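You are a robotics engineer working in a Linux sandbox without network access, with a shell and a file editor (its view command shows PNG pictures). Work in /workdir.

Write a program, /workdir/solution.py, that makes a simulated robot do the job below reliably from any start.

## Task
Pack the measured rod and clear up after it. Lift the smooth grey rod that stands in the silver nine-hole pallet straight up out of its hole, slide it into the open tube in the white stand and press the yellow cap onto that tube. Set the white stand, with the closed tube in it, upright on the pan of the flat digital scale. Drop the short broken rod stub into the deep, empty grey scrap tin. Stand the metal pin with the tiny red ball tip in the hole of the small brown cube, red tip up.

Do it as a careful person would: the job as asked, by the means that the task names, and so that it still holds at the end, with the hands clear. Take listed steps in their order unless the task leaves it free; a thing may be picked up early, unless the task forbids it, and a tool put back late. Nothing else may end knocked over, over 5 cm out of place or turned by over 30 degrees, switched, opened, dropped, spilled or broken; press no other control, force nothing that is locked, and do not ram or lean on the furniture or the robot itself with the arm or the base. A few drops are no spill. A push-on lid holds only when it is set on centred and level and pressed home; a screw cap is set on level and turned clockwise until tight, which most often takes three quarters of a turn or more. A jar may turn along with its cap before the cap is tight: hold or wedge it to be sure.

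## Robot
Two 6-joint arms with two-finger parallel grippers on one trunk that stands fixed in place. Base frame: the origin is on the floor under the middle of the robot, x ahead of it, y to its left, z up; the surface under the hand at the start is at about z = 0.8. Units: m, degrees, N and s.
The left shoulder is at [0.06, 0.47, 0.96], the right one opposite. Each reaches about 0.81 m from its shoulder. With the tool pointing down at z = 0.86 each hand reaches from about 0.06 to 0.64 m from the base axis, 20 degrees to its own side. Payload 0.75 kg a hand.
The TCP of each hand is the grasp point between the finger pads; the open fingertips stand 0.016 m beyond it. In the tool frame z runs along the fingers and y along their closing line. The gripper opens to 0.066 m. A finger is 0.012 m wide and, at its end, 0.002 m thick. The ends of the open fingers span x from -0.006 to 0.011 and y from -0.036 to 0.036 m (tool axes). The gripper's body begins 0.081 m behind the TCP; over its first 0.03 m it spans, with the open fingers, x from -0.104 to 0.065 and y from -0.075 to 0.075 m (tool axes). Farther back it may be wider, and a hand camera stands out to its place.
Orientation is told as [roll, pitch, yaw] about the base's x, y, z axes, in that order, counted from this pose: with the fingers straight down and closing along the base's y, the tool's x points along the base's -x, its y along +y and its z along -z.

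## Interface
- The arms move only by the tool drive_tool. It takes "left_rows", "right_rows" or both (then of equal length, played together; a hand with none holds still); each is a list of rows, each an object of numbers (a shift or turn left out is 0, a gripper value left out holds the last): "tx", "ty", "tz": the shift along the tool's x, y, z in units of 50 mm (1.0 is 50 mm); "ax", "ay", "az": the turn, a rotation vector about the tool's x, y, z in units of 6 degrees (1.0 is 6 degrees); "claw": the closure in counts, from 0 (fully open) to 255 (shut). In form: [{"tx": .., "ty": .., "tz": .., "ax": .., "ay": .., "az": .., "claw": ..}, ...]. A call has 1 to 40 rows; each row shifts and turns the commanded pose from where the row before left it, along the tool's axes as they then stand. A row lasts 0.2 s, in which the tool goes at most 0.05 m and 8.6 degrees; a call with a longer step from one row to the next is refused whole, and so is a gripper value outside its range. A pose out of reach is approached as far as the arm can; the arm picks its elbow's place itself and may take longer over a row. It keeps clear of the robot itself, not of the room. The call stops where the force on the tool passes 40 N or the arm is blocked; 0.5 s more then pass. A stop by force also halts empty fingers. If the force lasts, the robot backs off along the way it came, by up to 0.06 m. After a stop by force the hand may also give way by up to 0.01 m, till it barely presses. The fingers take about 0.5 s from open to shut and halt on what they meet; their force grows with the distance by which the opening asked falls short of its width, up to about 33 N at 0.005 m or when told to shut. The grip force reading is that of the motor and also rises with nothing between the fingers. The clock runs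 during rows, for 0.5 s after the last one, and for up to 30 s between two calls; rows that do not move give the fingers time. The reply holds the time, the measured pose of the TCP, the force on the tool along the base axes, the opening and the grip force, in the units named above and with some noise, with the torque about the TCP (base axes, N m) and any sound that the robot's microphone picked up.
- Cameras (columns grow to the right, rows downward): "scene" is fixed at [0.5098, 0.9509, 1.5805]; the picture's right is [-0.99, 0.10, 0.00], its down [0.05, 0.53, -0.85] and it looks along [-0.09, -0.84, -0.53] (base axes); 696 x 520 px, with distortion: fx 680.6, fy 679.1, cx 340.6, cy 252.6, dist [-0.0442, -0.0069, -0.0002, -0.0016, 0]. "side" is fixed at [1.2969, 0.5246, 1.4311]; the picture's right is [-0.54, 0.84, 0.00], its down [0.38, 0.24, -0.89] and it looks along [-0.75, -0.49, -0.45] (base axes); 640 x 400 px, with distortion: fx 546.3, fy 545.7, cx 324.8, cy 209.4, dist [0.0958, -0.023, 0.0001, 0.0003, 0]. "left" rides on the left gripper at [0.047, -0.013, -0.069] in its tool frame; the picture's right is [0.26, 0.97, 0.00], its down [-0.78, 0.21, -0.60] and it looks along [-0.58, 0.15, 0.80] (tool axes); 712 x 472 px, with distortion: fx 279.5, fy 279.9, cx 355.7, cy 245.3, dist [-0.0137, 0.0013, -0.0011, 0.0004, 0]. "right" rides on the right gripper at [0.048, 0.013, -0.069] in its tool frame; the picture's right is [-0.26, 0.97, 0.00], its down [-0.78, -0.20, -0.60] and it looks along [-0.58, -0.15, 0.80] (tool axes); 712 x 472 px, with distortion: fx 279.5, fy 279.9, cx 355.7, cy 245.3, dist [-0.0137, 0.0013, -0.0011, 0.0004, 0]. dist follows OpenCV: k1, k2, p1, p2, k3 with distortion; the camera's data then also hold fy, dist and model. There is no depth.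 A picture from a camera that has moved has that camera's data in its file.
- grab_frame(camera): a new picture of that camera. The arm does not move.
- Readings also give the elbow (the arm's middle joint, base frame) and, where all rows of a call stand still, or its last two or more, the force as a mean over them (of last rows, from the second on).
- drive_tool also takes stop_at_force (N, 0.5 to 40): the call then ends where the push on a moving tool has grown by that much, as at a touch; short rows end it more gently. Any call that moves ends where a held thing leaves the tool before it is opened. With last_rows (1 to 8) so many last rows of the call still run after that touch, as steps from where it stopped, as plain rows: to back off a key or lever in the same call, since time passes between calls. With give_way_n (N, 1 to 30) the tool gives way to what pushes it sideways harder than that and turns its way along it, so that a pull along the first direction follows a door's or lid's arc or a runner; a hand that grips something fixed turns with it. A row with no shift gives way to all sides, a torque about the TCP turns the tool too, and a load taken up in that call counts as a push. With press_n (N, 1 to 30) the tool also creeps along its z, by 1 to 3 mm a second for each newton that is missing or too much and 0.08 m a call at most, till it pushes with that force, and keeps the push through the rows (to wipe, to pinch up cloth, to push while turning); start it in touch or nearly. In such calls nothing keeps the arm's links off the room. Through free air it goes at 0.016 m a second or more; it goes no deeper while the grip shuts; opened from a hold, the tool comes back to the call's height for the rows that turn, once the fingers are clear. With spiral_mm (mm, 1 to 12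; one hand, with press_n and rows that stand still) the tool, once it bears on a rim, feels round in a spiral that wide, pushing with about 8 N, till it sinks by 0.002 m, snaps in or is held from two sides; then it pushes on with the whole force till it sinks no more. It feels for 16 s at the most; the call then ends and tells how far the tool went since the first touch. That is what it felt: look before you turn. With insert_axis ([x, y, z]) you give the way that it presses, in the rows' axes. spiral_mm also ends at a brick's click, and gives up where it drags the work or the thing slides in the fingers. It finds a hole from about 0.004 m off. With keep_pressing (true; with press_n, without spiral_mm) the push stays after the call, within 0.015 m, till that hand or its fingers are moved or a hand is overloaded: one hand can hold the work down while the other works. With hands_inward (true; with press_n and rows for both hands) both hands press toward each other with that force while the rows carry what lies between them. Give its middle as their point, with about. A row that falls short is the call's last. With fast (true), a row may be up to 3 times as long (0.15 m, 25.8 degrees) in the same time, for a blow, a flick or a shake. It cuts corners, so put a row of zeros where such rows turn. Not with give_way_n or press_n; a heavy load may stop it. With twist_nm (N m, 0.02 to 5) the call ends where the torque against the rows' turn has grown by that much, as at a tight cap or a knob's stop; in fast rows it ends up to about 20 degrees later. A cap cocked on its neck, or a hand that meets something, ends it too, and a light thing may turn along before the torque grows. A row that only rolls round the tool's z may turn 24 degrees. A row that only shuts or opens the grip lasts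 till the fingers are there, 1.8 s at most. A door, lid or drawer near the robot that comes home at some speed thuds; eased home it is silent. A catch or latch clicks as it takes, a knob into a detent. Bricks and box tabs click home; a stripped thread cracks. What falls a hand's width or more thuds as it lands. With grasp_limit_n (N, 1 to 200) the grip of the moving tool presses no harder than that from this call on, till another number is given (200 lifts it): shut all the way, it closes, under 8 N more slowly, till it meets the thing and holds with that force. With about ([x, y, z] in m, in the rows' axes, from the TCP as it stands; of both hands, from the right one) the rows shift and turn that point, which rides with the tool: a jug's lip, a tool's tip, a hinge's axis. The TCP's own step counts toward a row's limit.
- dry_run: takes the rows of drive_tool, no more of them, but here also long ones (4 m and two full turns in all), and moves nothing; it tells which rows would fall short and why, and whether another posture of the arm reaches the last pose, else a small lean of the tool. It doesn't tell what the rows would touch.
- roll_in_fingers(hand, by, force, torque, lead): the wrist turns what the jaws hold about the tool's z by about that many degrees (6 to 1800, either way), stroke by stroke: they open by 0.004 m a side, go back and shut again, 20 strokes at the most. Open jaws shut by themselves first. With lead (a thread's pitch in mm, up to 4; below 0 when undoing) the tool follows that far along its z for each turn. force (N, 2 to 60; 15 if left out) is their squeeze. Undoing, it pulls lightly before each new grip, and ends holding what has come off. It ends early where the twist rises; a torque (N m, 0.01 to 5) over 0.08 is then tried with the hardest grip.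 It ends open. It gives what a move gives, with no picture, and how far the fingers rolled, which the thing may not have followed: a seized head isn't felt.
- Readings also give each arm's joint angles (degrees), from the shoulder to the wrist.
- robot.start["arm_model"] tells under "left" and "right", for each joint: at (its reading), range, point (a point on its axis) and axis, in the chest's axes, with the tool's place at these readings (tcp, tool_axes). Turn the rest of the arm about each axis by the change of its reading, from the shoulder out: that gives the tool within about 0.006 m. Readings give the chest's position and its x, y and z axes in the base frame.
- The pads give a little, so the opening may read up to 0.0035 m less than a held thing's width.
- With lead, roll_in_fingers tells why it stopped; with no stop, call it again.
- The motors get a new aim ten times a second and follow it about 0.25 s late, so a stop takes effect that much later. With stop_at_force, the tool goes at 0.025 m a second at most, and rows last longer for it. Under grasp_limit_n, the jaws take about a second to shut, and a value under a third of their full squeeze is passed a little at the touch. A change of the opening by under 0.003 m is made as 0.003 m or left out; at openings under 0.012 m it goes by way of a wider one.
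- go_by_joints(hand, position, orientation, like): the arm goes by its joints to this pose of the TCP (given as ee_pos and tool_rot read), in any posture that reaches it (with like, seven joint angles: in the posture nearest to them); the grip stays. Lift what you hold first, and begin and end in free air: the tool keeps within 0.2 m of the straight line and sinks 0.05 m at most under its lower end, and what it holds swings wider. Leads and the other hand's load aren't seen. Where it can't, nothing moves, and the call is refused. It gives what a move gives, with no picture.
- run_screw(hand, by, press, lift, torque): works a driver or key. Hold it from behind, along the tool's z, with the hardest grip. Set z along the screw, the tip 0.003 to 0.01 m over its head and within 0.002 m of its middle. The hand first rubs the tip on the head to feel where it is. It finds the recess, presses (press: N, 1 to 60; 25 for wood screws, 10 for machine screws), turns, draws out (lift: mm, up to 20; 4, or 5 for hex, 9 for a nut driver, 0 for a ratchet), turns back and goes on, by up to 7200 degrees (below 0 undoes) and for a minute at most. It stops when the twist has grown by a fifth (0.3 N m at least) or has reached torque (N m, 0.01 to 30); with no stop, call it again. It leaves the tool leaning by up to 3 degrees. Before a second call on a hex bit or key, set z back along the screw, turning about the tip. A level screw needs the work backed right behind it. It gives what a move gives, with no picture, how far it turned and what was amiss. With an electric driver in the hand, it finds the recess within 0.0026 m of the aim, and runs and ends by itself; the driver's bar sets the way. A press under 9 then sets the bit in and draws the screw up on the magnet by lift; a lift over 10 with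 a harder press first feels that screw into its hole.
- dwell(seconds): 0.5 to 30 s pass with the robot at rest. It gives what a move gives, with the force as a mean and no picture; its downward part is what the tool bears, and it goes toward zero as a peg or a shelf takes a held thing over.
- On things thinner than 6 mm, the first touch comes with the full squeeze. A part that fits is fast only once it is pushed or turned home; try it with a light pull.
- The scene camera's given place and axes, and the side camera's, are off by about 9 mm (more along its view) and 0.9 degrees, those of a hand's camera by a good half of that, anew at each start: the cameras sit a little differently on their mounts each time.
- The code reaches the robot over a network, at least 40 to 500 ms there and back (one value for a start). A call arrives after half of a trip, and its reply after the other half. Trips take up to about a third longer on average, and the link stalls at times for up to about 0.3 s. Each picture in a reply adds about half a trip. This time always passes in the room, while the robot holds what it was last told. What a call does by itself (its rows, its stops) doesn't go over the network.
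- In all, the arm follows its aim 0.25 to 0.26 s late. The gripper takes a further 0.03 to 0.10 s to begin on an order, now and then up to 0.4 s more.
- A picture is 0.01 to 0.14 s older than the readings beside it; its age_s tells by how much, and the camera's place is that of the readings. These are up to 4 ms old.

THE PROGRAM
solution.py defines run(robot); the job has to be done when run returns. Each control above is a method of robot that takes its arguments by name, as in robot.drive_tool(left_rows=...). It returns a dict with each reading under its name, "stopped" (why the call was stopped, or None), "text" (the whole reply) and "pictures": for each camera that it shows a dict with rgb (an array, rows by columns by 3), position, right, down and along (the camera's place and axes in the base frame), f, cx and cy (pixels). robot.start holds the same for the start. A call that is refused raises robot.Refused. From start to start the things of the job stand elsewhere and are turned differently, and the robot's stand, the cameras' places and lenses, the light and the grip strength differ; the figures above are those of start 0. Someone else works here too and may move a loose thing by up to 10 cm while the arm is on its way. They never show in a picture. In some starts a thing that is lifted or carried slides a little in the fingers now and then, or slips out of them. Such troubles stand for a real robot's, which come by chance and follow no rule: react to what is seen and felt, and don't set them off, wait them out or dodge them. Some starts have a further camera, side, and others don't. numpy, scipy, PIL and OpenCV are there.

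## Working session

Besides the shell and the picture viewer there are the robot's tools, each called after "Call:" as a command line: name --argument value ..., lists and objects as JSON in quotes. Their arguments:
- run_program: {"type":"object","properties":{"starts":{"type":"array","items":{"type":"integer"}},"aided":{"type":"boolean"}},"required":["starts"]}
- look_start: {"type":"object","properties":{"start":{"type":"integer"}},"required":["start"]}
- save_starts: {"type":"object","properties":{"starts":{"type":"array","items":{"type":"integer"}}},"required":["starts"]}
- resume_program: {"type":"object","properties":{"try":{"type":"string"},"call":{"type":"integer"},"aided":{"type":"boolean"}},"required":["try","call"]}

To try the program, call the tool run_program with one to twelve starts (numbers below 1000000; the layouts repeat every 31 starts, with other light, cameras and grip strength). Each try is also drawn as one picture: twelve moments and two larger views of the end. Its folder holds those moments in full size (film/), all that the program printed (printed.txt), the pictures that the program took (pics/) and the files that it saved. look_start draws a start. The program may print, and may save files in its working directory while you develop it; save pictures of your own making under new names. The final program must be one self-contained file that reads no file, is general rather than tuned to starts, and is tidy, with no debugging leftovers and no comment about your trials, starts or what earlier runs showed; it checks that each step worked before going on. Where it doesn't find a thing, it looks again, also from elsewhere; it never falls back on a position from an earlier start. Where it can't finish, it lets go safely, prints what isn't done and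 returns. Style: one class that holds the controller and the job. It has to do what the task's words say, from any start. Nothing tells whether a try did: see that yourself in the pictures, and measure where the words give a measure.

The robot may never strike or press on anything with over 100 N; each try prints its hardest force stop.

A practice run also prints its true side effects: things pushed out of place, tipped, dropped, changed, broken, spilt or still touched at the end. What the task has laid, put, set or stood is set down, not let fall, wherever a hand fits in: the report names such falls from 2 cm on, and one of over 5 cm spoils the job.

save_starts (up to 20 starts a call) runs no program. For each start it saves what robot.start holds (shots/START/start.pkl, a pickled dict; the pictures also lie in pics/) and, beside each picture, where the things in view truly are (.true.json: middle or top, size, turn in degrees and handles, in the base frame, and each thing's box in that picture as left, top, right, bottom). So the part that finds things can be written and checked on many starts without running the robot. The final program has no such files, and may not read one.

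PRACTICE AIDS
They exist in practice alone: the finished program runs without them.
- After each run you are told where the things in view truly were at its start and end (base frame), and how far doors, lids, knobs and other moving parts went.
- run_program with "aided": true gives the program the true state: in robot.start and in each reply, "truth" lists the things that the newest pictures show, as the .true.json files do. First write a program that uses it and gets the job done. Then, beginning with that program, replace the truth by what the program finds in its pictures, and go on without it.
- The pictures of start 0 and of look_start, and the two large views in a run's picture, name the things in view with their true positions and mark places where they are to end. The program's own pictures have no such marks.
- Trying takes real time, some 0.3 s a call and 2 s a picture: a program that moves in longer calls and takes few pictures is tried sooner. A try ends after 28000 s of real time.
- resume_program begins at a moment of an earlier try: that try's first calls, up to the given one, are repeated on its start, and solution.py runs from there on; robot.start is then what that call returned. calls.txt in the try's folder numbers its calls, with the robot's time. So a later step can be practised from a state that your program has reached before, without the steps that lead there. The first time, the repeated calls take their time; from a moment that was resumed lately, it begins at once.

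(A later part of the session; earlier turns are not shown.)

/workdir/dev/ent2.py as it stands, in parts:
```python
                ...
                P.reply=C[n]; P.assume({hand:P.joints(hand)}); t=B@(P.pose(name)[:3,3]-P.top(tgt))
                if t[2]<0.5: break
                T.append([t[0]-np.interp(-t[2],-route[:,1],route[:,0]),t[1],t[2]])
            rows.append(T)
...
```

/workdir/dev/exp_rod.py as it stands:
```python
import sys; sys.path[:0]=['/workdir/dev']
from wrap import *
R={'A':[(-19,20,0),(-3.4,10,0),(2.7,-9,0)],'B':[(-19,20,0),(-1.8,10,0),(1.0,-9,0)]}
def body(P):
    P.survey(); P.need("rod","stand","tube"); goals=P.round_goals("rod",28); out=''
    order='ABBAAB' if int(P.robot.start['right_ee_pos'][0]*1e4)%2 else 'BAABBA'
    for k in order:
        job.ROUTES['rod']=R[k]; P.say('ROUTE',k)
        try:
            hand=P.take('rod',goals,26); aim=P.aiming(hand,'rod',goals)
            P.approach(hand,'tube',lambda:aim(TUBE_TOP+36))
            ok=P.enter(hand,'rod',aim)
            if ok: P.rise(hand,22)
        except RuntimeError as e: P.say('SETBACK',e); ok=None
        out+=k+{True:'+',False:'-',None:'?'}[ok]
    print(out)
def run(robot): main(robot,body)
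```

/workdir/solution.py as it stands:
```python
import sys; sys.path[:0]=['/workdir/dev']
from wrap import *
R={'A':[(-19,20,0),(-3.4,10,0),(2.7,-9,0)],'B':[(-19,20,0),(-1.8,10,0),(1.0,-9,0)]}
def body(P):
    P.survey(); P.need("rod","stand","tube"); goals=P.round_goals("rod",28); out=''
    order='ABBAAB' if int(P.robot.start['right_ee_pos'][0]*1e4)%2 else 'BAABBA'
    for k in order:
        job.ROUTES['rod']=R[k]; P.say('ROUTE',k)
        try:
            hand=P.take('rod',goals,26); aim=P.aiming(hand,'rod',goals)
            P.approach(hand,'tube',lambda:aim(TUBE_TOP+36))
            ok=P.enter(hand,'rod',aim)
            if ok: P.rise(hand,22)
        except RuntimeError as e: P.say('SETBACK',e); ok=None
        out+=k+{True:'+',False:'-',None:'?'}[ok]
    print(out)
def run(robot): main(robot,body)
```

View /workdir/dev/m0.png

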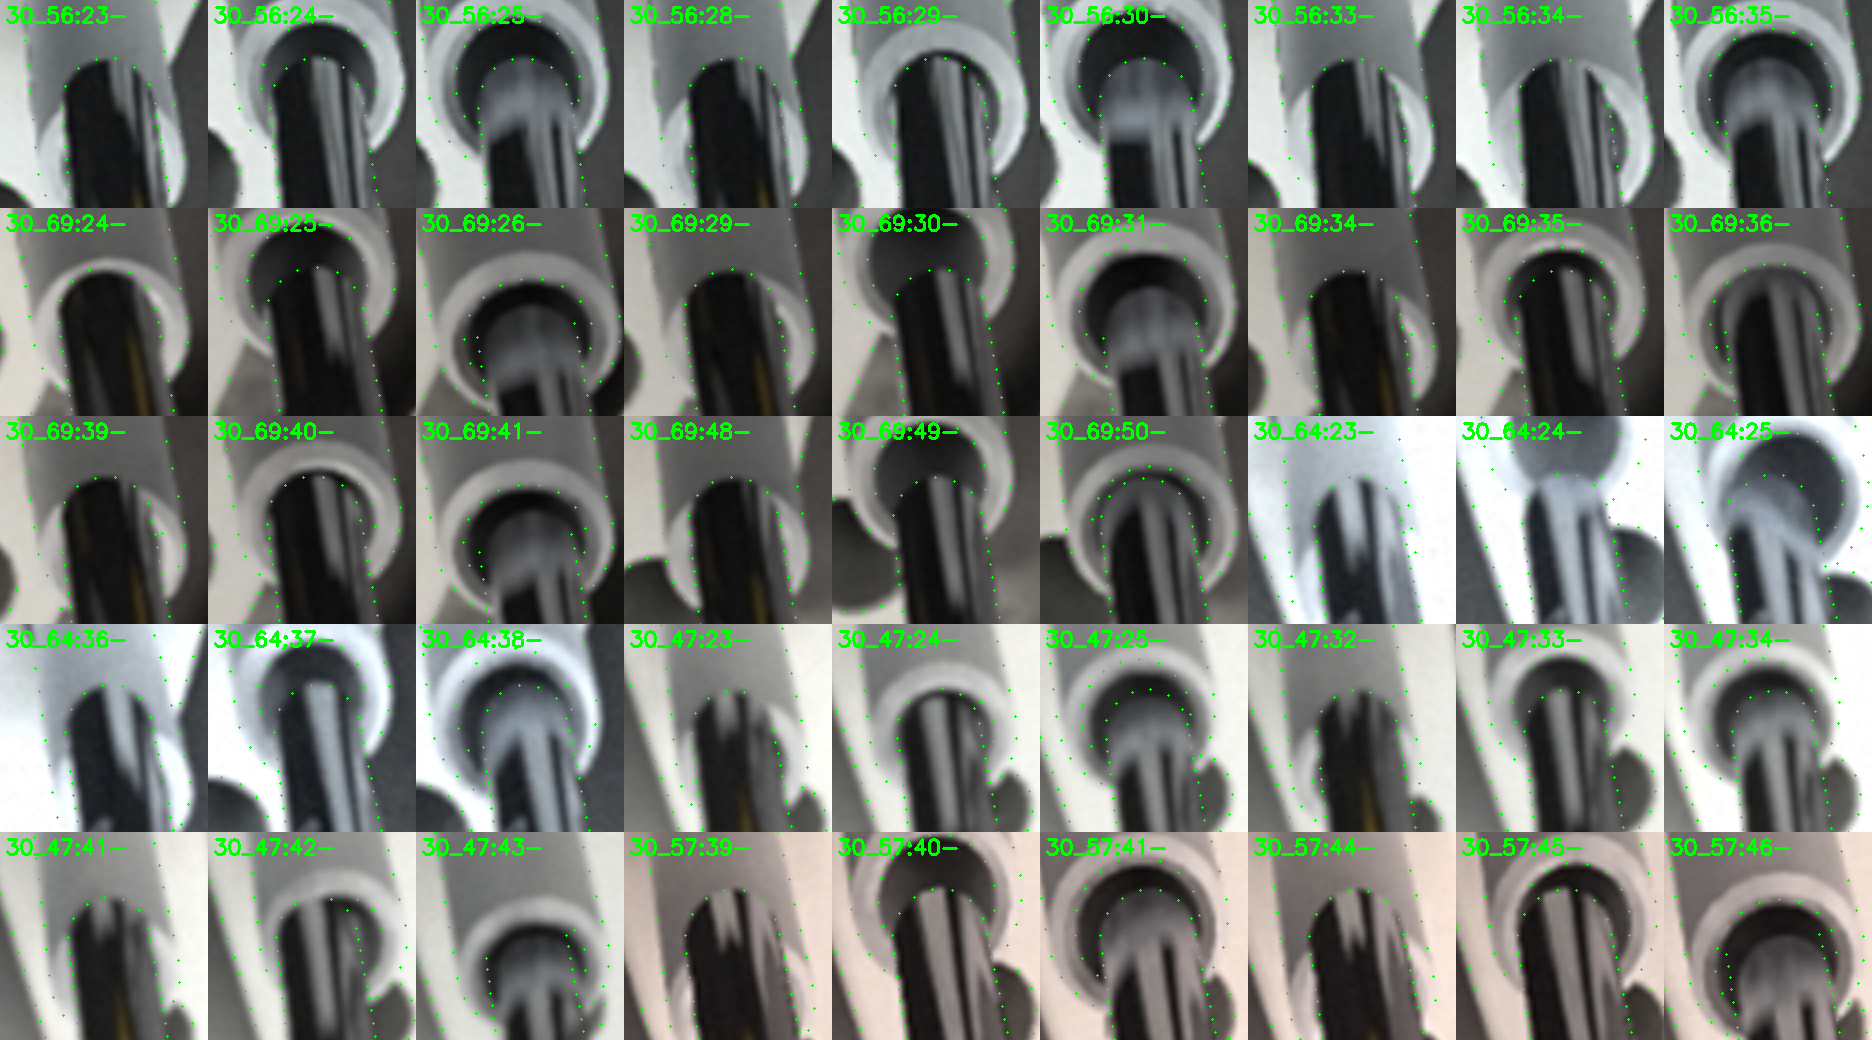

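```bash
cd /workdir/dev; sed -i "s/T.append(\[t\[0\]-np.interp(-t\[2\],-route\[:,1\],route\[:,0\]),t\[1\],t\[2\]\])/T.append([t[0],t[1],t[2]])/; s/if t\[2\]<0.5: break/if T and T[-1][2]<0.5: break/" ent2.py; ALL=1 ./py ent2.py rod 030 | sed 's/rel//' | cut -c1-200 | head -36;  W=150 ./lg 30_69 66 92
```

```text
30_44 +  -33 (-3.9 0.7 10.4) (-2.4 1.2 9.6) (-1.8 1.4 8.4) (-1.5 0.1 6.8) (-1.4 -0.1 4.5) (-1.4 -0.2 4.2) (-1.0 -0.2 3.2) (-0.7 -0.1 1.5) (-0.5 -0.1 -0.2)
30_44 +  -32 (-1.9 0.2 10.6) (-2.2 -0.4 8.1) (-2.1 -0.5 7.0) (-2.2 -0.5 4.9) (-2.3 -0.3 2.4) (-1.8 0.0 1.2) (-0.6 -0.4 -0.0)
30_44 +  -33 (-2.3 -0.1 10.3) (-0.6 -0.5 10.2) (-0.9 -1.0 7.4) (-0.8 -1.1 7.1) (-0.2 -1.0 5.0) (-0.9 0.2 3.4) (-1.0 -0.1 2.0) (-0.1 0.6 1.2) (-0.4 0.7 -0.7)
30_44 +  -33 (-3.6 -1.2 9.4) (-2.4 -0.6 9.0) (-2.4 -0.7 7.3) (-1.9 -0.6 6.4) (-1.2 0.2 5.5) (-1.0 0.5 4.8) (-0.5 0.7 2.8) (-0.4 0.7 1.5) (-0.3 0.9 -0.1)
30_44 +  -32 (-3.3 0.3 10.9) (-1.0 0.0 10.9) (-1.6 -0.2 8.3) (-3.0 -0.5 5.9) (-2.7 -0.1 5.4) (-2.5 -0.2 4.5) (-2.2 0.3 3.4) (-1.7 0.5 1.0) (-1.1 -0.3 -0.1)
30_44 -  -33 (-2.7 0.3 9.8) (-1.5 0.1 9.0) (-0.8 0.2 8.3) (-0.8 0.1 6.3) (-0.9 0.2 5.2) (-0.7 0.4 4.6) (-1.3 0.1 1.7) (-1.0 0.3 1.2) (-0.9 0.7 0.0)
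30_47 -  -37 (-6.1 -0.6 8.1) (-6.0 -0.6 6.0) (-5.7 -1.7 1.8) (-1.9 -1.3 1.3) (-1.2 -1.0 -0.3)
30_47 +  -38 (-2.7 0.1 11.1) (-1.5 0.6 9.5) (-1.7 0.3 7.4) (-0.8 0.0 6.5) (-0.7 0.1 5.8) (-1.0 -0.3 4.3) (-0.7 -0.1 3.0) (-0.2 0.0 1.0) (-0.3 -0.2 0.5)
30_47 -  -38 (-3.2 -0.2 10.8) (-2.2 -0.1 9.5) (-2.3 -0.6 8.6) (-2.3 -0.8 6.8) (-2.2 -0.6 3.3) (-1.9 -1.2 -0.0)
30_47 +  -37 (-4.5 -0.8 11.2) (-1.9 1.0 10.4) (-2.6 -0.2 7.3) (-2.1 0.1 6.6) (-1.8 -0.5 4.9) (-1.3 -0.0 4.4) (-1.0 0.1 3.1) (-0.7 0.5 2.0) (-0.2 -0.1 0.6) (0.1 -0.0 -1.1)
30_47 -  -36 (-5.5 -2.1 7.0) (-4.0 -0.8 6.6) (-3.6 -1.4 5.0) (-3.9 -1.6 1.4) (-2.7 -0.6 -0.3)
30_47 +  -36 (-2.2 -0.2 10.8) (-0.7 -0.1 9.9) (-0.6 -0.1 9.3) (-1.2 -0.3 7.0) (-1.3 -1.0 4.5) (-1.4 -1.0 1.9) (0.0 0.0 1.3) (0.3 0.6 0.2)
30_56 -  -11 (-2.8 -0.6 8.9) (-1.9 -0.4 6.3) (-2.5 -0.7 4.6) (-2.5 -0.7 2.6) (-2.7 -0.6 0.0)
30_56 -  -11 (-4.9 -0.6 7.4) (-4.8 -0.2 4.3) (-3.2 -0.0 3.3) (-1.4 -0.4 1.5) (-1.2 -0.5 1.1) (-0.1 -0.4 -0.0)
30_56 -  -11 (-7.3 -0.6 5.2) (-5.3 -0.4 4.9) (-5.1 -0.3 0.8) (-1.6 -0.0 -0.5)
30_56 +  -10 (-1.4 0.2 10.1) (-0.7 1.1 9.4) (-0.3 0.8 9.0) (-0.9 -0.1 5.4) (-0.3 -0.5 4.9) (-1.1 -0.6 1.5) (-0.9 -0.6 1.0) (-0.2 -0.6 0.4)
30_56 +   -9 (-2.3 -0.0 11.0) (-1.2 -0.1 10.9) (-1.2 -0.1 9.5) (-1.0 -0.4 8.0) (-1.6 -0.6 5.1) (-1.3 -0.5 3.5) (-1.3 -0.4 3.0) (-0.5 -0.5 -0.1)
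30_56 +  -10 (-4.2 -0.1 9.9) (-1.9 0.2 10.7) (-1.6 0.1 8.3) (-1.4 0.2 7.7) (-2.6 0.0 4.7) (-2.4 0.0 4.4) (-1.5 -1.0 1.1) (-0.9 -0.8 -0.1)
30_57 +  -34 (-2.6 0.7 11.0) (-1.7 1.5 11.0) (-2.0 1.4 8.3) (-1.7 0.5 7.0) (-1.3 -0.6 4.8) (-1.1 -0.5 4.4) (-0.4 -0.0 1.8) (0.1 0.3 1.0) (-0.5 -0.0 -2.4)
30_57 +  -16 (-3.7 -0.0 11.0) (-1.4 0.5 11.0) (-2.2 0.4 7.6) (-2.0 -1.1 6.6) (-1.9 -1.1 6.2) (-1.6 -1.0 5.0) (-1.0 -0.8 4.0) (-0.0 0.4 3.1) (-0.5 0.8 0.9) (-0.2 0.9 0.4)
30_57 +  -34 (-5.9 -0.5 9.5) (-4.7 -0.1 5.9) (-4.2 -0.4 5.6) (-2.2 -0.4 4.2) (-1.6 -0.5 1.9) (-0.4 -0.6 2.3) (-0.3 -0.4 -0.7)
30_57 +  -34 (-2.4 -0.6 10.0) (-1.2 -0.1 9.0) (-1.1 -0.4 7.8) (-1.0 -0.8 6.5) (-1.3 -0.8 4.1) (-0.1 -0.5 3.6) (0.2 -0.4 2.0) (-0.1 -0.3 0.2)
30_57 -  -34 (-1.6 -0.4 10.0) (-0.7 0.4 8.7) (-2.1 -0.9 4.4) (-2.0 -1.0 4.1) (-1.6 -0.9 3.6) (-0.8 -0.5 1.7) (-0.8 -0.3 0.5)
30_57 -  -33 (-4.6 -1.3 10.1) (-2.9 0.1 9.6) (-2.9 -0.3 9.1) (-3.0 -0.7 5.6) (-3.4 -0.8 2.4) (-2.9 -0.8 0.7) (0.4 0.7 1.0) (1.3 0.3 1.2) (2.6 0.8 0.7) (4.3 0.9 0.3)
30_64 -  -41 (4.6 -1.8 10.1) (5.1 -0.9 9.0) (2.9 -2.0 2.5) (3.4 -2.9 0.1)
30_64 +   -6 (-4.0 0.3 10.5) (-3.6 0.4 9.8) (-3.0 0.6 8.6) (-2.5 0.1 7.2) (-1.9 0.3 6.1) (-1.4 0.1 5.0) (-0.9 0.2 3.3) (0.3 0.1 2.4) (-0.3 -0.0 -0.4)
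30_64 +   -6 (-3.4 0.7 11.0) (-1.1 -0.9 10.9) (-1.3 -1.1 10.0) (-2.7 -1.3 5.5) (-2.6 -0.7 5.2) (-2.7 -0.1 3.4) (-2.7 -0.3 0.4)
30_64 -   -6 (-2.2 -0.1 11.6) (-1.5 -1.9 10.3) (-2.1 -1.9 6.7) (-1.9 -1.5 6.3) (-1.8 -0.6 4.5) (-2.3 0.4 2.3) (-2.2 0.2 0.3)
30_64 +   -5 (-1.4 0.7 11.7) (0.0 1.2 10.5) (-0.7 1.2 7.6) (0.1 0.9 6.7) (-0.9 0.1 4.3) (-0.9 -0.4 3.5) (-0.9 -0.4 2.2) (-1.1 -0.5 1.0) (-0.0 -0.6 -0.4)
30_64 +   -5 (-4.4 1.1 10.9) (-1.9 0.5 10.1) (-2.1 0.4 9.4) (-3.0 -0.0 7.3) (-3.1 -0.5 6.2) (-2.7 -0.3 3.9) (-2.8 -0.3 1.0) (-2.0 -0.4 0.1)
30_69 -    2 (-4.4 0.2 10.0) (-3.2 0.0 8.4) (-2.9 0.2 7.1) (-2.8 0.3 6.6) (-2.1 0.4 5.7) (-1.4 0.3 2.9) (-1.3 0.2 0.7) (-0.6 0.1 0.0)
30_69 -    1 (-1.4 0.3 10.0) (-2.0 0.2 6.8) (-2.1 0.4 4.9) (-2.4 0.4 2.5) (-2.1 0.6 -0.0)
30_69 -    1 (-4.6 -0.2 8.1) (-3.6 -0.3 5.2) (-3.8 -0.2 1.8) (-1.4 0.0 -0.2)
30_69 -    1 (-6.6 -0.6 8.5) (-5.8 -0.2 5.5) (-3.3 0.2 5.6) (-2.3 0.3 3.6) (-1.6 0.5 2.8) (-1.3 0.4 -0.4)
30_69 +  -17 (-4.3 0.1 10.1) (-3.4 -0.2 8.1) (-3.2 -0.2 7.0) (-3.3 -0.9 3.0) (-1.1 -0.3 1.4) (-0.4 0.3 0.9) (0.3 0.1 -0.7)
30_69 -  -17 (-1.9 0.2 10.2) (-2.6 -0.2 2.2) (-1.3 -0.3 3.2) (-1.2 -0.7 3.1) (-1.0 -0.4 1.1) (-1.1 -0.3 0.4)
66 PIC 24 r scale 1.00 stand 0.98 tube 0.89 rod 0.87 | rod in hand [54.2 0.0 69.9] ax [39.2 0.0]
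66 > slide right 3 10 1.5
67 . r 1 [585.1 -102.7 206.6] lag [2.7 -0.1 2.8] gap 8.8 Fz -4 miss [13.3 1.9 -14.0] rot [-0.1 0.8 -0.2] 
68 . r 3 [586.0 -102.2 204.4] lag [2.3 0.7 1.2] gap 8.8 Fz -4 miss [12.4 2.0 -11.8] rot [-0.1 0.7 -0.2] 
69 . r 2 [587.1 -101.4 202.0] lag [2.0 1.5 0.5] gap 8.8 Fz -2 miss [10.9 2.0 -9.4] rot [-0.2 0.8 -0.2] 
70 . r 2 [588.3 -99.6 198.6] lag [1.9 1.5 1.4] gap 8.8 Fz -4 miss [9.0 1.0 -6.0] rot [-0.1 0.8 -0.2] 
71 . r 2 [590.1 -98.0 197.8] lag [1.9 1.6 0.3] gap 8.8 Fz -4 miss [6.4 0.7 -5.3] rot [-0.2 0.9 -0.1] 
72 . r 2 [591.7 -96.0 195.1] lag [2.0 1.1 1.0] gap 8.8 Fz -4 miss [4.1 -0.3 -2.6] rot [-0.1 0.9 -0.1] 
73 . r 2 [594.1 -94.2 193.3] lag [1.7 0.6 1.2] gap 8.8 Fz -5 miss [0.9 -0.3 -0.7] rot [-0.2 1.0 -0.1] 
73 < slide 1.1 
74 PIC 25 r scale 1.00 stand 1.00 tube 0.90 rod 0.79 | rod in hand [54.2 0.0 69.9] ax [39.1 0.0]
74 > slide right 1.5 5 0.7
75 . r 1 [595.2 -93.9 191.2] lag [1.5 0.6 0.9] gap 8.8 Fz -6 miss [5.9 0.2 -17.6] rot [-0.2 1.0 -0.1] 
76 . r 1 [595.4 -93.6 189.9] lag [1.8 0.7 0.8] gap 8.8 Fz -3 miss [5.6 -0.1 -16.3] rot [-0.1 1.0 -0.1] 
77 . r 1 [595.6 -93.4 189.4] lag [2.3 0.7 -0.1] gap 8.8 Fz -2 miss [5.5 -0.1 -15.8] rot [-0.1 0.9 -0.1] 
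78 . r 1 [596.0 -93.0 188.5] lag [2.5 0.6 -0.5] gap 8.8 Fz -3 miss [4.8 -0.3 -14.9] rot [-0.1 1.0 -0.1] 
79 . r 1 [596.7 -92.6 185.7] lag [2.3 0.3 0.8] gap 8.8 Fz -2 miss [4.2 -0.2 -12.1] rot [-0.1 0.9 -0.2] 
80 . r 1 [597.0 -92.5 183.6] lag [2.6 0.4 1.5] gap 8.8 Fz -3 miss [4.0 -0.1 -10.0] rot [-0.1 0.7 -0.2] 
81 . r 1 [597.6 -92.2 182.9] lag [2.8 0.5 0.9] gap 8.8 Fz -1 miss [3.3 0.0 -9.3] rot [-0.1 0.7 -0.2] 
82 . r 1 [598.7 -91.4 183.0] lag [2.2 -0.0 -0.5] gap 8.8 Fz -2 miss [1.7 -0.0 -9.4] rot [-0.2 0.9 -0.2] 
83 . r 1 [599.1 -91.1 183.1] lag [1.7 -0.5 -2.3] gap 8.8 Fz 1 miss [0.9 -0.1 -9.5] rot [-0.2 1.1 -0.2] 
84 . r 1 [599.9 -90.6 182.5] lag [0.4 -1.4 -3.5] gap 8.8 Fz 6 miss [-0.5 -0.1 -9.0] rot [-0.3 1.4 -0.1] 
85 . r 2 [600.8 -89.4 181.9] lag [-1.5 -3.4 -4.8] gap 8.8 Fz 11 miss [-2.8 -0.8 -8.4] rot [-0.3 2.0 -0.1] 
86 . r 2 [599.2 -90.6 181.8] lag [-1.6 -3.9 -7.1] gap 8.8 Fz 11 miss [-1.3 -0.7 -8.4] rot [-0.3 2.3 -0.1] 
87 . r 2 [598.5 -91.1 181.6] lag [-2.0 -4.6 -8.9] gap 9.0 Fz 13 miss [-0.8 -0.6 -8.2] rot [-0.4 2.5 -0.1] 
88 . r 2 [597.5 -91.8 181.4] lag [-1.9 -4.8 -10.7] gap 9.0 Fz 12 miss [0.3 -0.6 -8.0] rot [-0.3 2.6 0.0] 
89 . r 1 [596.8 -92.3 181.1] lag [-1.6 -5.0 -12.2] gap 9.0 Fz 13 miss [1.0 -0.4 -7.7] rot [-0.4 2.7 0.1] 
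89 < slide 7.6 
90 PIC 26 r scale 1.00 stand 1.00 tube 0.92 rod 0.85 | rod in hand [54.1 0.1 70.0] ax [39.1 0.0]
90 > slide right 7
91 . r 1 [595.9 -93.6 181.1] lag [0.4 -3.2 -0.6] gap 9.0 Fz 0 miss [1.4 0.8 23.4] rot [-0.1 -0.5 0.2] 
92 . r 4 [594.1 -95.0 182.3] lag [2.6 -1.1 5.2] gap 9.0 Fz -7 miss [3.7 1.0 22.2] rot [0.1 -1.4 0.3] 
```

```bash
cd /workdir; sed -i "s/^R=.*/R={'A':[(-20,22,0),(-5,13,0),(-2.5,5.5,0),(1.4,4.5,0),(1.2,-9,0)],'B':[(-20,22,0),(-1.3,13,0),(2.5,-9,0)]}/" solution.py; cp solution.py dev/exp_rod.py
```

```text
(no output)
```

Call:
run_program --starts '[56,57,69,64,47]' --aided true

```text
start 56: the program ran to its end; ended at 449 s after 260 calls; force stops 0; side effects: pallet rod is still touched; picture: runs/031_start56/film.png
truly, at the start (base frame, m): carbide rod blank middle [0.469, -0.201, 0.894], turned 180.0 degrees; yellow cap packing tube top [0.5, -0.075, 0.809], turned 180.0 degrees; packing tube middle [0.5, -0.075, 0.85], turned 180.0 degrees; tube stand middle [0.5, -0.075, 0.82], turned 180.0 degrees; flat digital scale pan top [0.538, 0.075, 0.818], turned -90.0 degrees; broken rod stub middle [0.348, 0.113, 0.815], turned -156.0 degrees; carbide scrap tin middle [0.348, 0.243, 0.838], turned -161.0 degrees; ruby tipped master pin middle [0.405, -0.206, 0.869], turned 180.0 degrees; master pin stand bore top [0.32, -0.125, 0.808], turned 180.0 degrees; tube cap middle [0.37, -0.055, 0.814], turned 180.0 degrees; flat digital scale tare button middle [0.434, 0.02, 0.819], slid to -0.0 (shut 0.0, open 0.002); master pin stand middle [0.32, -0.125, 0.82], turned 180.0 degrees; aluminium rod pallet middle [0.432, -0.243, 0.833], turned 180.0 degrees; flat digital scale middle [0.52, 0.075, 0.809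], turned -90.0 degrees; oil felt tin middle [0.33, 0.355, 0.808], turned 180.0 degrees
truly, at the end (base frame, m): carbide rod blank middle [0.497, -0.078, 0.959], turned -173.0 degrees; yellow cap packing tube top [0.5, -0.075, 0.809], turned 180.0 degrees; packing tube middle [0.5, -0.075, 0.85], turned 180.0 degrees; tube stand middle [0.5, -0.075, 0.82], turned 180.0 degrees; flat digital scale pan top [0.538, 0.075, 0.818], turned -90.0 degrees; broken rod stub middle [0.348, 0.113, 0.815], turned -156.0 degrees; carbide scrap tin middle [0.348, 0.243, 0.838], turned -161.0 degrees; ruby tipped master pin middle [0.404, -0.206, 0.869], turned 180.0 degrees; master pin stand bore top [0.32, -0.125, 0.808], turned 180.0 degrees; flat digital scale tare button middle [0.434, 0.02, 0.819], slid to -0.0 (shut 0.0, open 0.002); tube cap middle [0.37, -0.055, 0.814], turned 180.0 degrees; aluminium rod pallet middle [0.432, -0.243, 0.833], turned 180.0 degrees; flat digital scale middle [0.52, 0.075, 0.809], turned -90.0 degrees; master pin stand middle [0.32, -0.125, 0.82], turned 180.0 degrees; felt oiling block middle [0.34, 0.475, 0.812], turned -165.0 degrees; oil felt tin middle [0.33, 0.355, 0.808], turned 180.0 degrees
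truly, parts that move: flat digital scale tare button slides from 0 (shut) to 2 (open) mm: -0 at the start, -0 to -0 on the way, -0 at the end; machine hatch door slides from 0 (shut) to 370 (open) mm: 0 at the start, 0 to 0 on the way, 0 at the end; ink pad lid turns from 0 (shut) to 180 (open) degrees: 180 at the start, 180 to 180 on the way, 180 at the end; measuring spindle turns from 0 (shut) to 360 (open) degrees: 0 at the start, 0 to 0 on the way, 0 at the end
B-A-A-B+B+A+

start 57: the program ran to its end; ended at 410 s after 266 calls; force stops 0; side effects: pallet rod is still touched; picture: runs/031_start57/film.png
truly, at the start (base frame, m): carbide rod blank middle [0.569, -0.34, 0.894], turned 180.0 degrees; yellow cap packing tube top [0.6, -0.214, 0.809], turned 180.0 degrees; packing tube middle [0.6, -0.214, 0.85], turned 180.0 degrees; tube stand middle [0.6, -0.214, 0.82], turned 180.0 degrees; flat digital scale pan top [0.638, -0.064, 0.818], turned -90.0 degrees; broken rod stub middle [0.422, 0.042, 0.815], turned 81.0 degrees; carbide scrap tin middle [0.489, 0.102, 0.838], turned -81.0 degrees; ruby tipped master pin middle [0.505, -0.345, 0.869], turned 180.0 degrees; master pin stand bore top [0.42, -0.264, 0.808], turned 180.0 degrees; master pin stand middle [0.42, -0.264, 0.82], turned 180.0 degrees; oil felt tin middle [0.43, 0.216, 0.808], turned 180.0 degrees; tube cap middle [0.47, -0.194, 0.814], turned 180.0 degrees; flat digital scale tare button middle [0.534, -0.119, 0.819], slid to -0.0 (shut 0.0, open 0.002); aluminium rod pallet middle [0.532, -0.382, 0.833], turned 180.0 degrees; flat digital scale middle [0.62, -0.064, 0.809], turned -90.0 degrees; felt oiling block middle [0.44, 0.336, 0.812], turned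 -165.0 degrees
truly, at the end (base frame, m): carbide rod blank middle [0.601, -0.214, 0.968], turned 168.0 degrees; yellow cap packing tube top [0.6, -0.214, 0.809], turned 179.0 degrees; packing tube middle [0.6, -0.214, 0.85], turned 179.0 degrees; tube stand middle [0.6, -0.214, 0.82], turned 180.0 degrees; flat digital scale pan top [0.638, -0.064, 0.818], turned -90.0 degrees; broken rod stub middle [0.422, 0.042, 0.815], turned 81.0 degrees; carbide scrap tin middle [0.489, 0.102, 0.838], turned -81.0 degrees; ruby tipped master pin middle [0.504, -0.345, 0.869], turned 180.0 degrees; master pin stand bore top [0.42, -0.264, 0.808], turned 180.0 degrees; flat digital scale tare button middle [0.534, -0.119, 0.819], slid to -0.0 (shut 0.0, open 0.002); tube cap middle [0.47, -0.194, 0.814], turned 180.0 degrees; aluminium rod pallet middle [0.532, -0.382, 0.833], turned 180.0 degrees; flat digital scale middle [0.62, -0.064, 0.809], turned -90.0 degrees; master pin stand middle [0.42, -0.264, 0.82], turned 180.0 degrees; steel setting block middle [0.832, -0.132, 0.811], turned 180.0 degrees; rubber stamp middle [0.45, 0.55, 0.839], turned -100.0 degrees
truly, parts that move: flat digital scale tare button slides from 0 (shut) to 2 (open) mm: -0 at the start, -0 to -0 on the way, -0 at the end; ink pad lid turns from 0 (shut) to 180 (open) degrees: 180 at the start, 180 to 180 on the way, 180 at the end; machine hatch door slides from 0 (shut) to 370 (open) mm: 0 at the start, 0 to 0 on the way, 0 at the end
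B+A-A-B+B+A-

start 69: the program ran to its end; ended at 391 s after 248 calls; force stops 1, the hardest at 40 N; side effects: pallet rod is still touched; picture: runs/031_start69/film.png
truly, at the start (base frame, m): carbide rod blank middle [0.569, -0.217, 0.894], turned 180.0 degrees; yellow cap packing tube top [0.6, -0.091, 0.809], turned 180.0 degrees; packing tube middle [0.6, -0.091, 0.85], turned 180.0 degrees; tube stand middle [0.6, -0.091, 0.82], turned 180.0 degrees; flat digital scale pan top [0.638, 0.059, 0.818], turned -90.0 degrees; broken rod stub middle [0.509, -0.059, 0.815], turned -53.0 degrees; carbide scrap tin middle [0.427, 0.215, 0.838], turned -166.0 degrees; ruby tipped master pin middle [0.505, -0.222, 0.869], turned 180.0 degrees; master pin stand bore top [0.42, -0.141, 0.808], turned 180.0 degrees; master pin stand middle [0.42, -0.141, 0.82], turned 180.0 degrees; tube cap middle [0.47, -0.071, 0.814], turned 180.0 degrees; aluminium rod pallet middle [0.532, -0.259, 0.833], turned 180.0 degrees; flat digital scale tare button middle [0.534, 0.004, 0.819], slid to -0.0 (shut 0.0, open 0.002); oil felt tin middle [0.43, 0.339, 0.808], turned 180.0 degrees; flat digital scale middle [0.62, 0.059, 0.809], turned -90.0 degrees
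truly, at the end (base frame, m): carbide rod blank middle [0.596, -0.094, 0.968], turned 154.0 degrees; yellow cap packing tube top [0.599, -0.091, 0.809], turned 179.0 degrees; packing tube middle [0.599, -0.091, 0.85], turned 179.0 degrees; tube stand middle [0.6, -0.091, 0.82], turned 180.0 degrees; flat digital scale pan top [0.638, 0.059, 0.818], turned -90.0 degrees; broken rod stub middle [0.509, -0.059, 0.815], turned -53.0 degrees; carbide scrap tin middle [0.427, 0.215, 0.838], turned -166.0 degrees; ruby tipped master pin middle [0.504, -0.222, 0.869], turned 180.0 degrees; master pin stand bore top [0.42, -0.141, 0.808], turned 180.0 degrees; flat digital scale tare button middle [0.534, 0.004, 0.819], slid to -0.0 (shut 0.0, open 0.002); tube cap middle [0.47, -0.071, 0.814], turned 180.0 degrees; aluminium rod pallet middle [0.532, -0.259, 0.833], turned 180.0 degrees; flat digital scale middle [0.62, 0.059, 0.809], turned -90.0 degrees; master pin stand middle [0.42, -0.141, 0.82], turned 180.0 degrees; felt oiling block middle [0.44, 0.459, 0.812], turned -165.0 degrees; oil felt tin middle [0.43, 0.339, 0.808], turned 180.0 degrees
truly, parts that move: flat digital scale tare button slides from 0 (shut) to 2 (open) mm: -0 at the start, -0 to -0 on the way, -0 at the end; ink pad lid turns from 0 (shut) to 180 (open) degrees: 180 at the start, 180 to 180 on the way, 180 at the end; machine hatch door slides from 0 (shut) to 370 (open) mm: 0 at the start, 0 to 0 on the way, 0 at the end
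A-B-B-A-A+B-

start 64: the program ran to its end; ended at 390 s after 263 calls; force stops 0; side effects: pallet rod is still touched; picture: runs/031_start64/film.png
truly, at the start (base frame, m): carbide rod blank middle [0.5, -0.326, 0.894], turned 180.0 degrees; yellow cap packing tube top [0.531, -0.2, 0.809], turned 180.0 degrees; packing tube middle [0.531, -0.2, 0.85], turned 180.0 degrees; tube stand middle [0.531, -0.2, 0.82], turned 180.0 degrees; flat digital scale pan top [0.569, -0.05, 0.818], turned -90.0 degrees; broken rod stub middle [0.353, -0.013, 0.815], turned 133.0 degrees; carbide scrap tin middle [0.49, 0.124, 0.838], turned 64.0 degrees; ruby tipped master pin middle [0.436, -0.331, 0.869], turned 180.0 degrees; master pin stand bore top [0.351, -0.25, 0.808], turned 180.0 degrees; master pin stand middle [0.351, -0.25, 0.82], turned 180.0 degrees; flat digital scale tare button middle [0.465, -0.105, 0.819], slid to -0.0 (shut 0.0, open 0.002); tube cap middle [0.401, -0.18, 0.814], turned 180.0 degrees; aluminium rod pallet middle [0.463, -0.368, 0.833], turned 180.0 degrees; oil felt tin middle [0.361, 0.23, 0.808], turned 180.0 degrees; flat digital scale middle [0.551, -0.05, 0.809], turned -90.0 degrees; felt oiling block middle [0.371, 0.35, 0.812], turned -165.0 degrees
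truly, at the end (base frame, m): carbide rod blank middle [0.531, -0.199, 0.968], turned 151.0 degrees; yellow cap packing tube top [0.531, -0.2, 0.809], turned 180.0 degrees; packing tube middle [0.531, -0.2, 0.85], turned 180.0 degrees; tube stand middle [0.531, -0.2, 0.82], turned 180.0 degrees; flat digital scale pan top [0.569, -0.05, 0.818], turned -90.0 degrees; broken rod stub middle [0.353, -0.013, 0.815], turned 133.0 degrees; carbide scrap tin middle [0.49, 0.124, 0.838], turned 64.0 degrees; ruby tipped master pin middle [0.435, -0.331, 0.869], turned 180.0 degrees; master pin stand bore top [0.351, -0.25, 0.808], turned 180.0 degrees; flat digital scale tare button middle [0.465, -0.105, 0.819], slid to -0.0 (shut 0.0, open 0.002); tube cap middle [0.401, -0.18, 0.814], turned 180.0 degrees; aluminium rod pallet middle [0.463, -0.368, 0.833], turned 180.0 degrees; flat digital scale middle [0.551, -0.05, 0.809], turned -90.0 degrees; rubber stamp middle [0.35, 0.5, 0.839], turned -100.0 degrees; master pin stand middle [0.351, -0.25, 0.82], turned 180.0 degrees; steel setting block middle [0.732, -0.182, 0.811], turned 180.0 degrees
truly, parts that move: flat digital scale tare button slides from 0 (shut) to 2 (open) mm: -0 at the start, -0 to -0 on the way, -0 at the end; ink pad lid turns from 0 (shut) to 180 (open) degrees: 180 at the start, 180 to 180 on the way, 180 at the end
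B+A+A-B-B+A-

start 47: the program ran to its end; ended at 370 s after 265 calls; force stops 0; side effects: pallet rod is still touched; picture: runs/031_start47/film.png
truly, at the start (base frame, m): carbide rod blank middle [0.519, -0.342, 0.894], turned 180.0 degrees; yellow cap packing tube top [0.55, -0.216, 0.809], turned 180.0 degrees; packing tube middle [0.55, -0.216, 0.85], turned 180.0 degrees; tube stand middle [0.55, -0.216, 0.82], turned 180.0 degrees; flat digital scale pan top [0.588, -0.066, 0.818], turned -90.0 degrees; broken rod stub middle [0.4, -0.02, 0.815], turned -151.0 degrees; carbide scrap tin middle [0.396, 0.09, 0.838], turned -85.0 degrees; ruby tipped master pin middle [0.455, -0.347, 0.869], turned 180.0 degrees; master pin stand bore top [0.37, -0.266, 0.808], turned 180.0 degrees; rubber stamp middle [0.4, 0.55, 0.839], turned -100.0 degrees; felt oiling block middle [0.39, 0.334, 0.812], turned -165.0 degrees; bench brush middle [0.617, 0.497, 0.822], turned -160.0 degrees; ink pad lid middle [0.415, 0.677, 0.803], turned to 180.0 degrees (shut 0.0, open 180.0); oil felt tin middle [0.38, 0.214, 0.808], turned 180.0 degrees; master pin stand middle [0.37, -0.266, 0.82], turned 180.0 degrees; ink pad middle [0.415, 0.749, 0.807], turned 180.0 degrees
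truly, at the end (base frame, m): carbide rod blank middle [0.551, -0.217, 0.96], turned -178.0 degrees; yellow cap packing tube top [0.55, -0.217, 0.809], turned 179.0 degrees; packing tube middle [0.55, -0.217, 0.85], turned 179.0 degrees; tube stand middle [0.55, -0.216, 0.82], turned 180.0 degrees; flat digital scale pan top [0.588, -0.066, 0.818], turned -90.0 degrees; broken rod stub middle [0.4, -0.02, 0.815], turned -151.0 degrees; carbide scrap tin middle [0.396, 0.09, 0.838], turned -85.0 degrees; ruby tipped master pin middle [0.454, -0.347, 0.869], turned 180.0 degrees; master pin stand bore top [0.37, -0.266, 0.808], turned 180.0 degrees; flat digital scale tare button middle [0.484, -0.121, 0.819], slid to -0.0 (shut 0.0, open 0.002); tube cap middle [0.42, -0.196, 0.814], turned 180.0 degrees; aluminium rod pallet middle [0.482, -0.384, 0.833], turned 180.0 degrees; flat digital scale middle [0.57, -0.066, 0.809], turned -90.0 degrees; master pin stand middle [0.37, -0.266, 0.82], turned 180.0 degrees; rubber stamp middle [0.4, 0.55, 0.839], turned -100.0 degrees; felt oiling block middle [0.39, 0.334, 0.812], turned -165.0 degrees
truly, parts that move: ink pad lid turns from 0 (shut) to 180 (open) degrees: 180 at the start, 180 to 180 on the way, 180 at the end; flat digital scale tare button slides from 0 (shut) to 2 (open) mm: -0 at the start, -0 to -0 on the way, -0 at the end; machine hatch door slides from 0 (shut) to 370 (open) mm: 0 at the start, 0 to 0 on the way, 0 at the end
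A+B-B+A-A-B+
```

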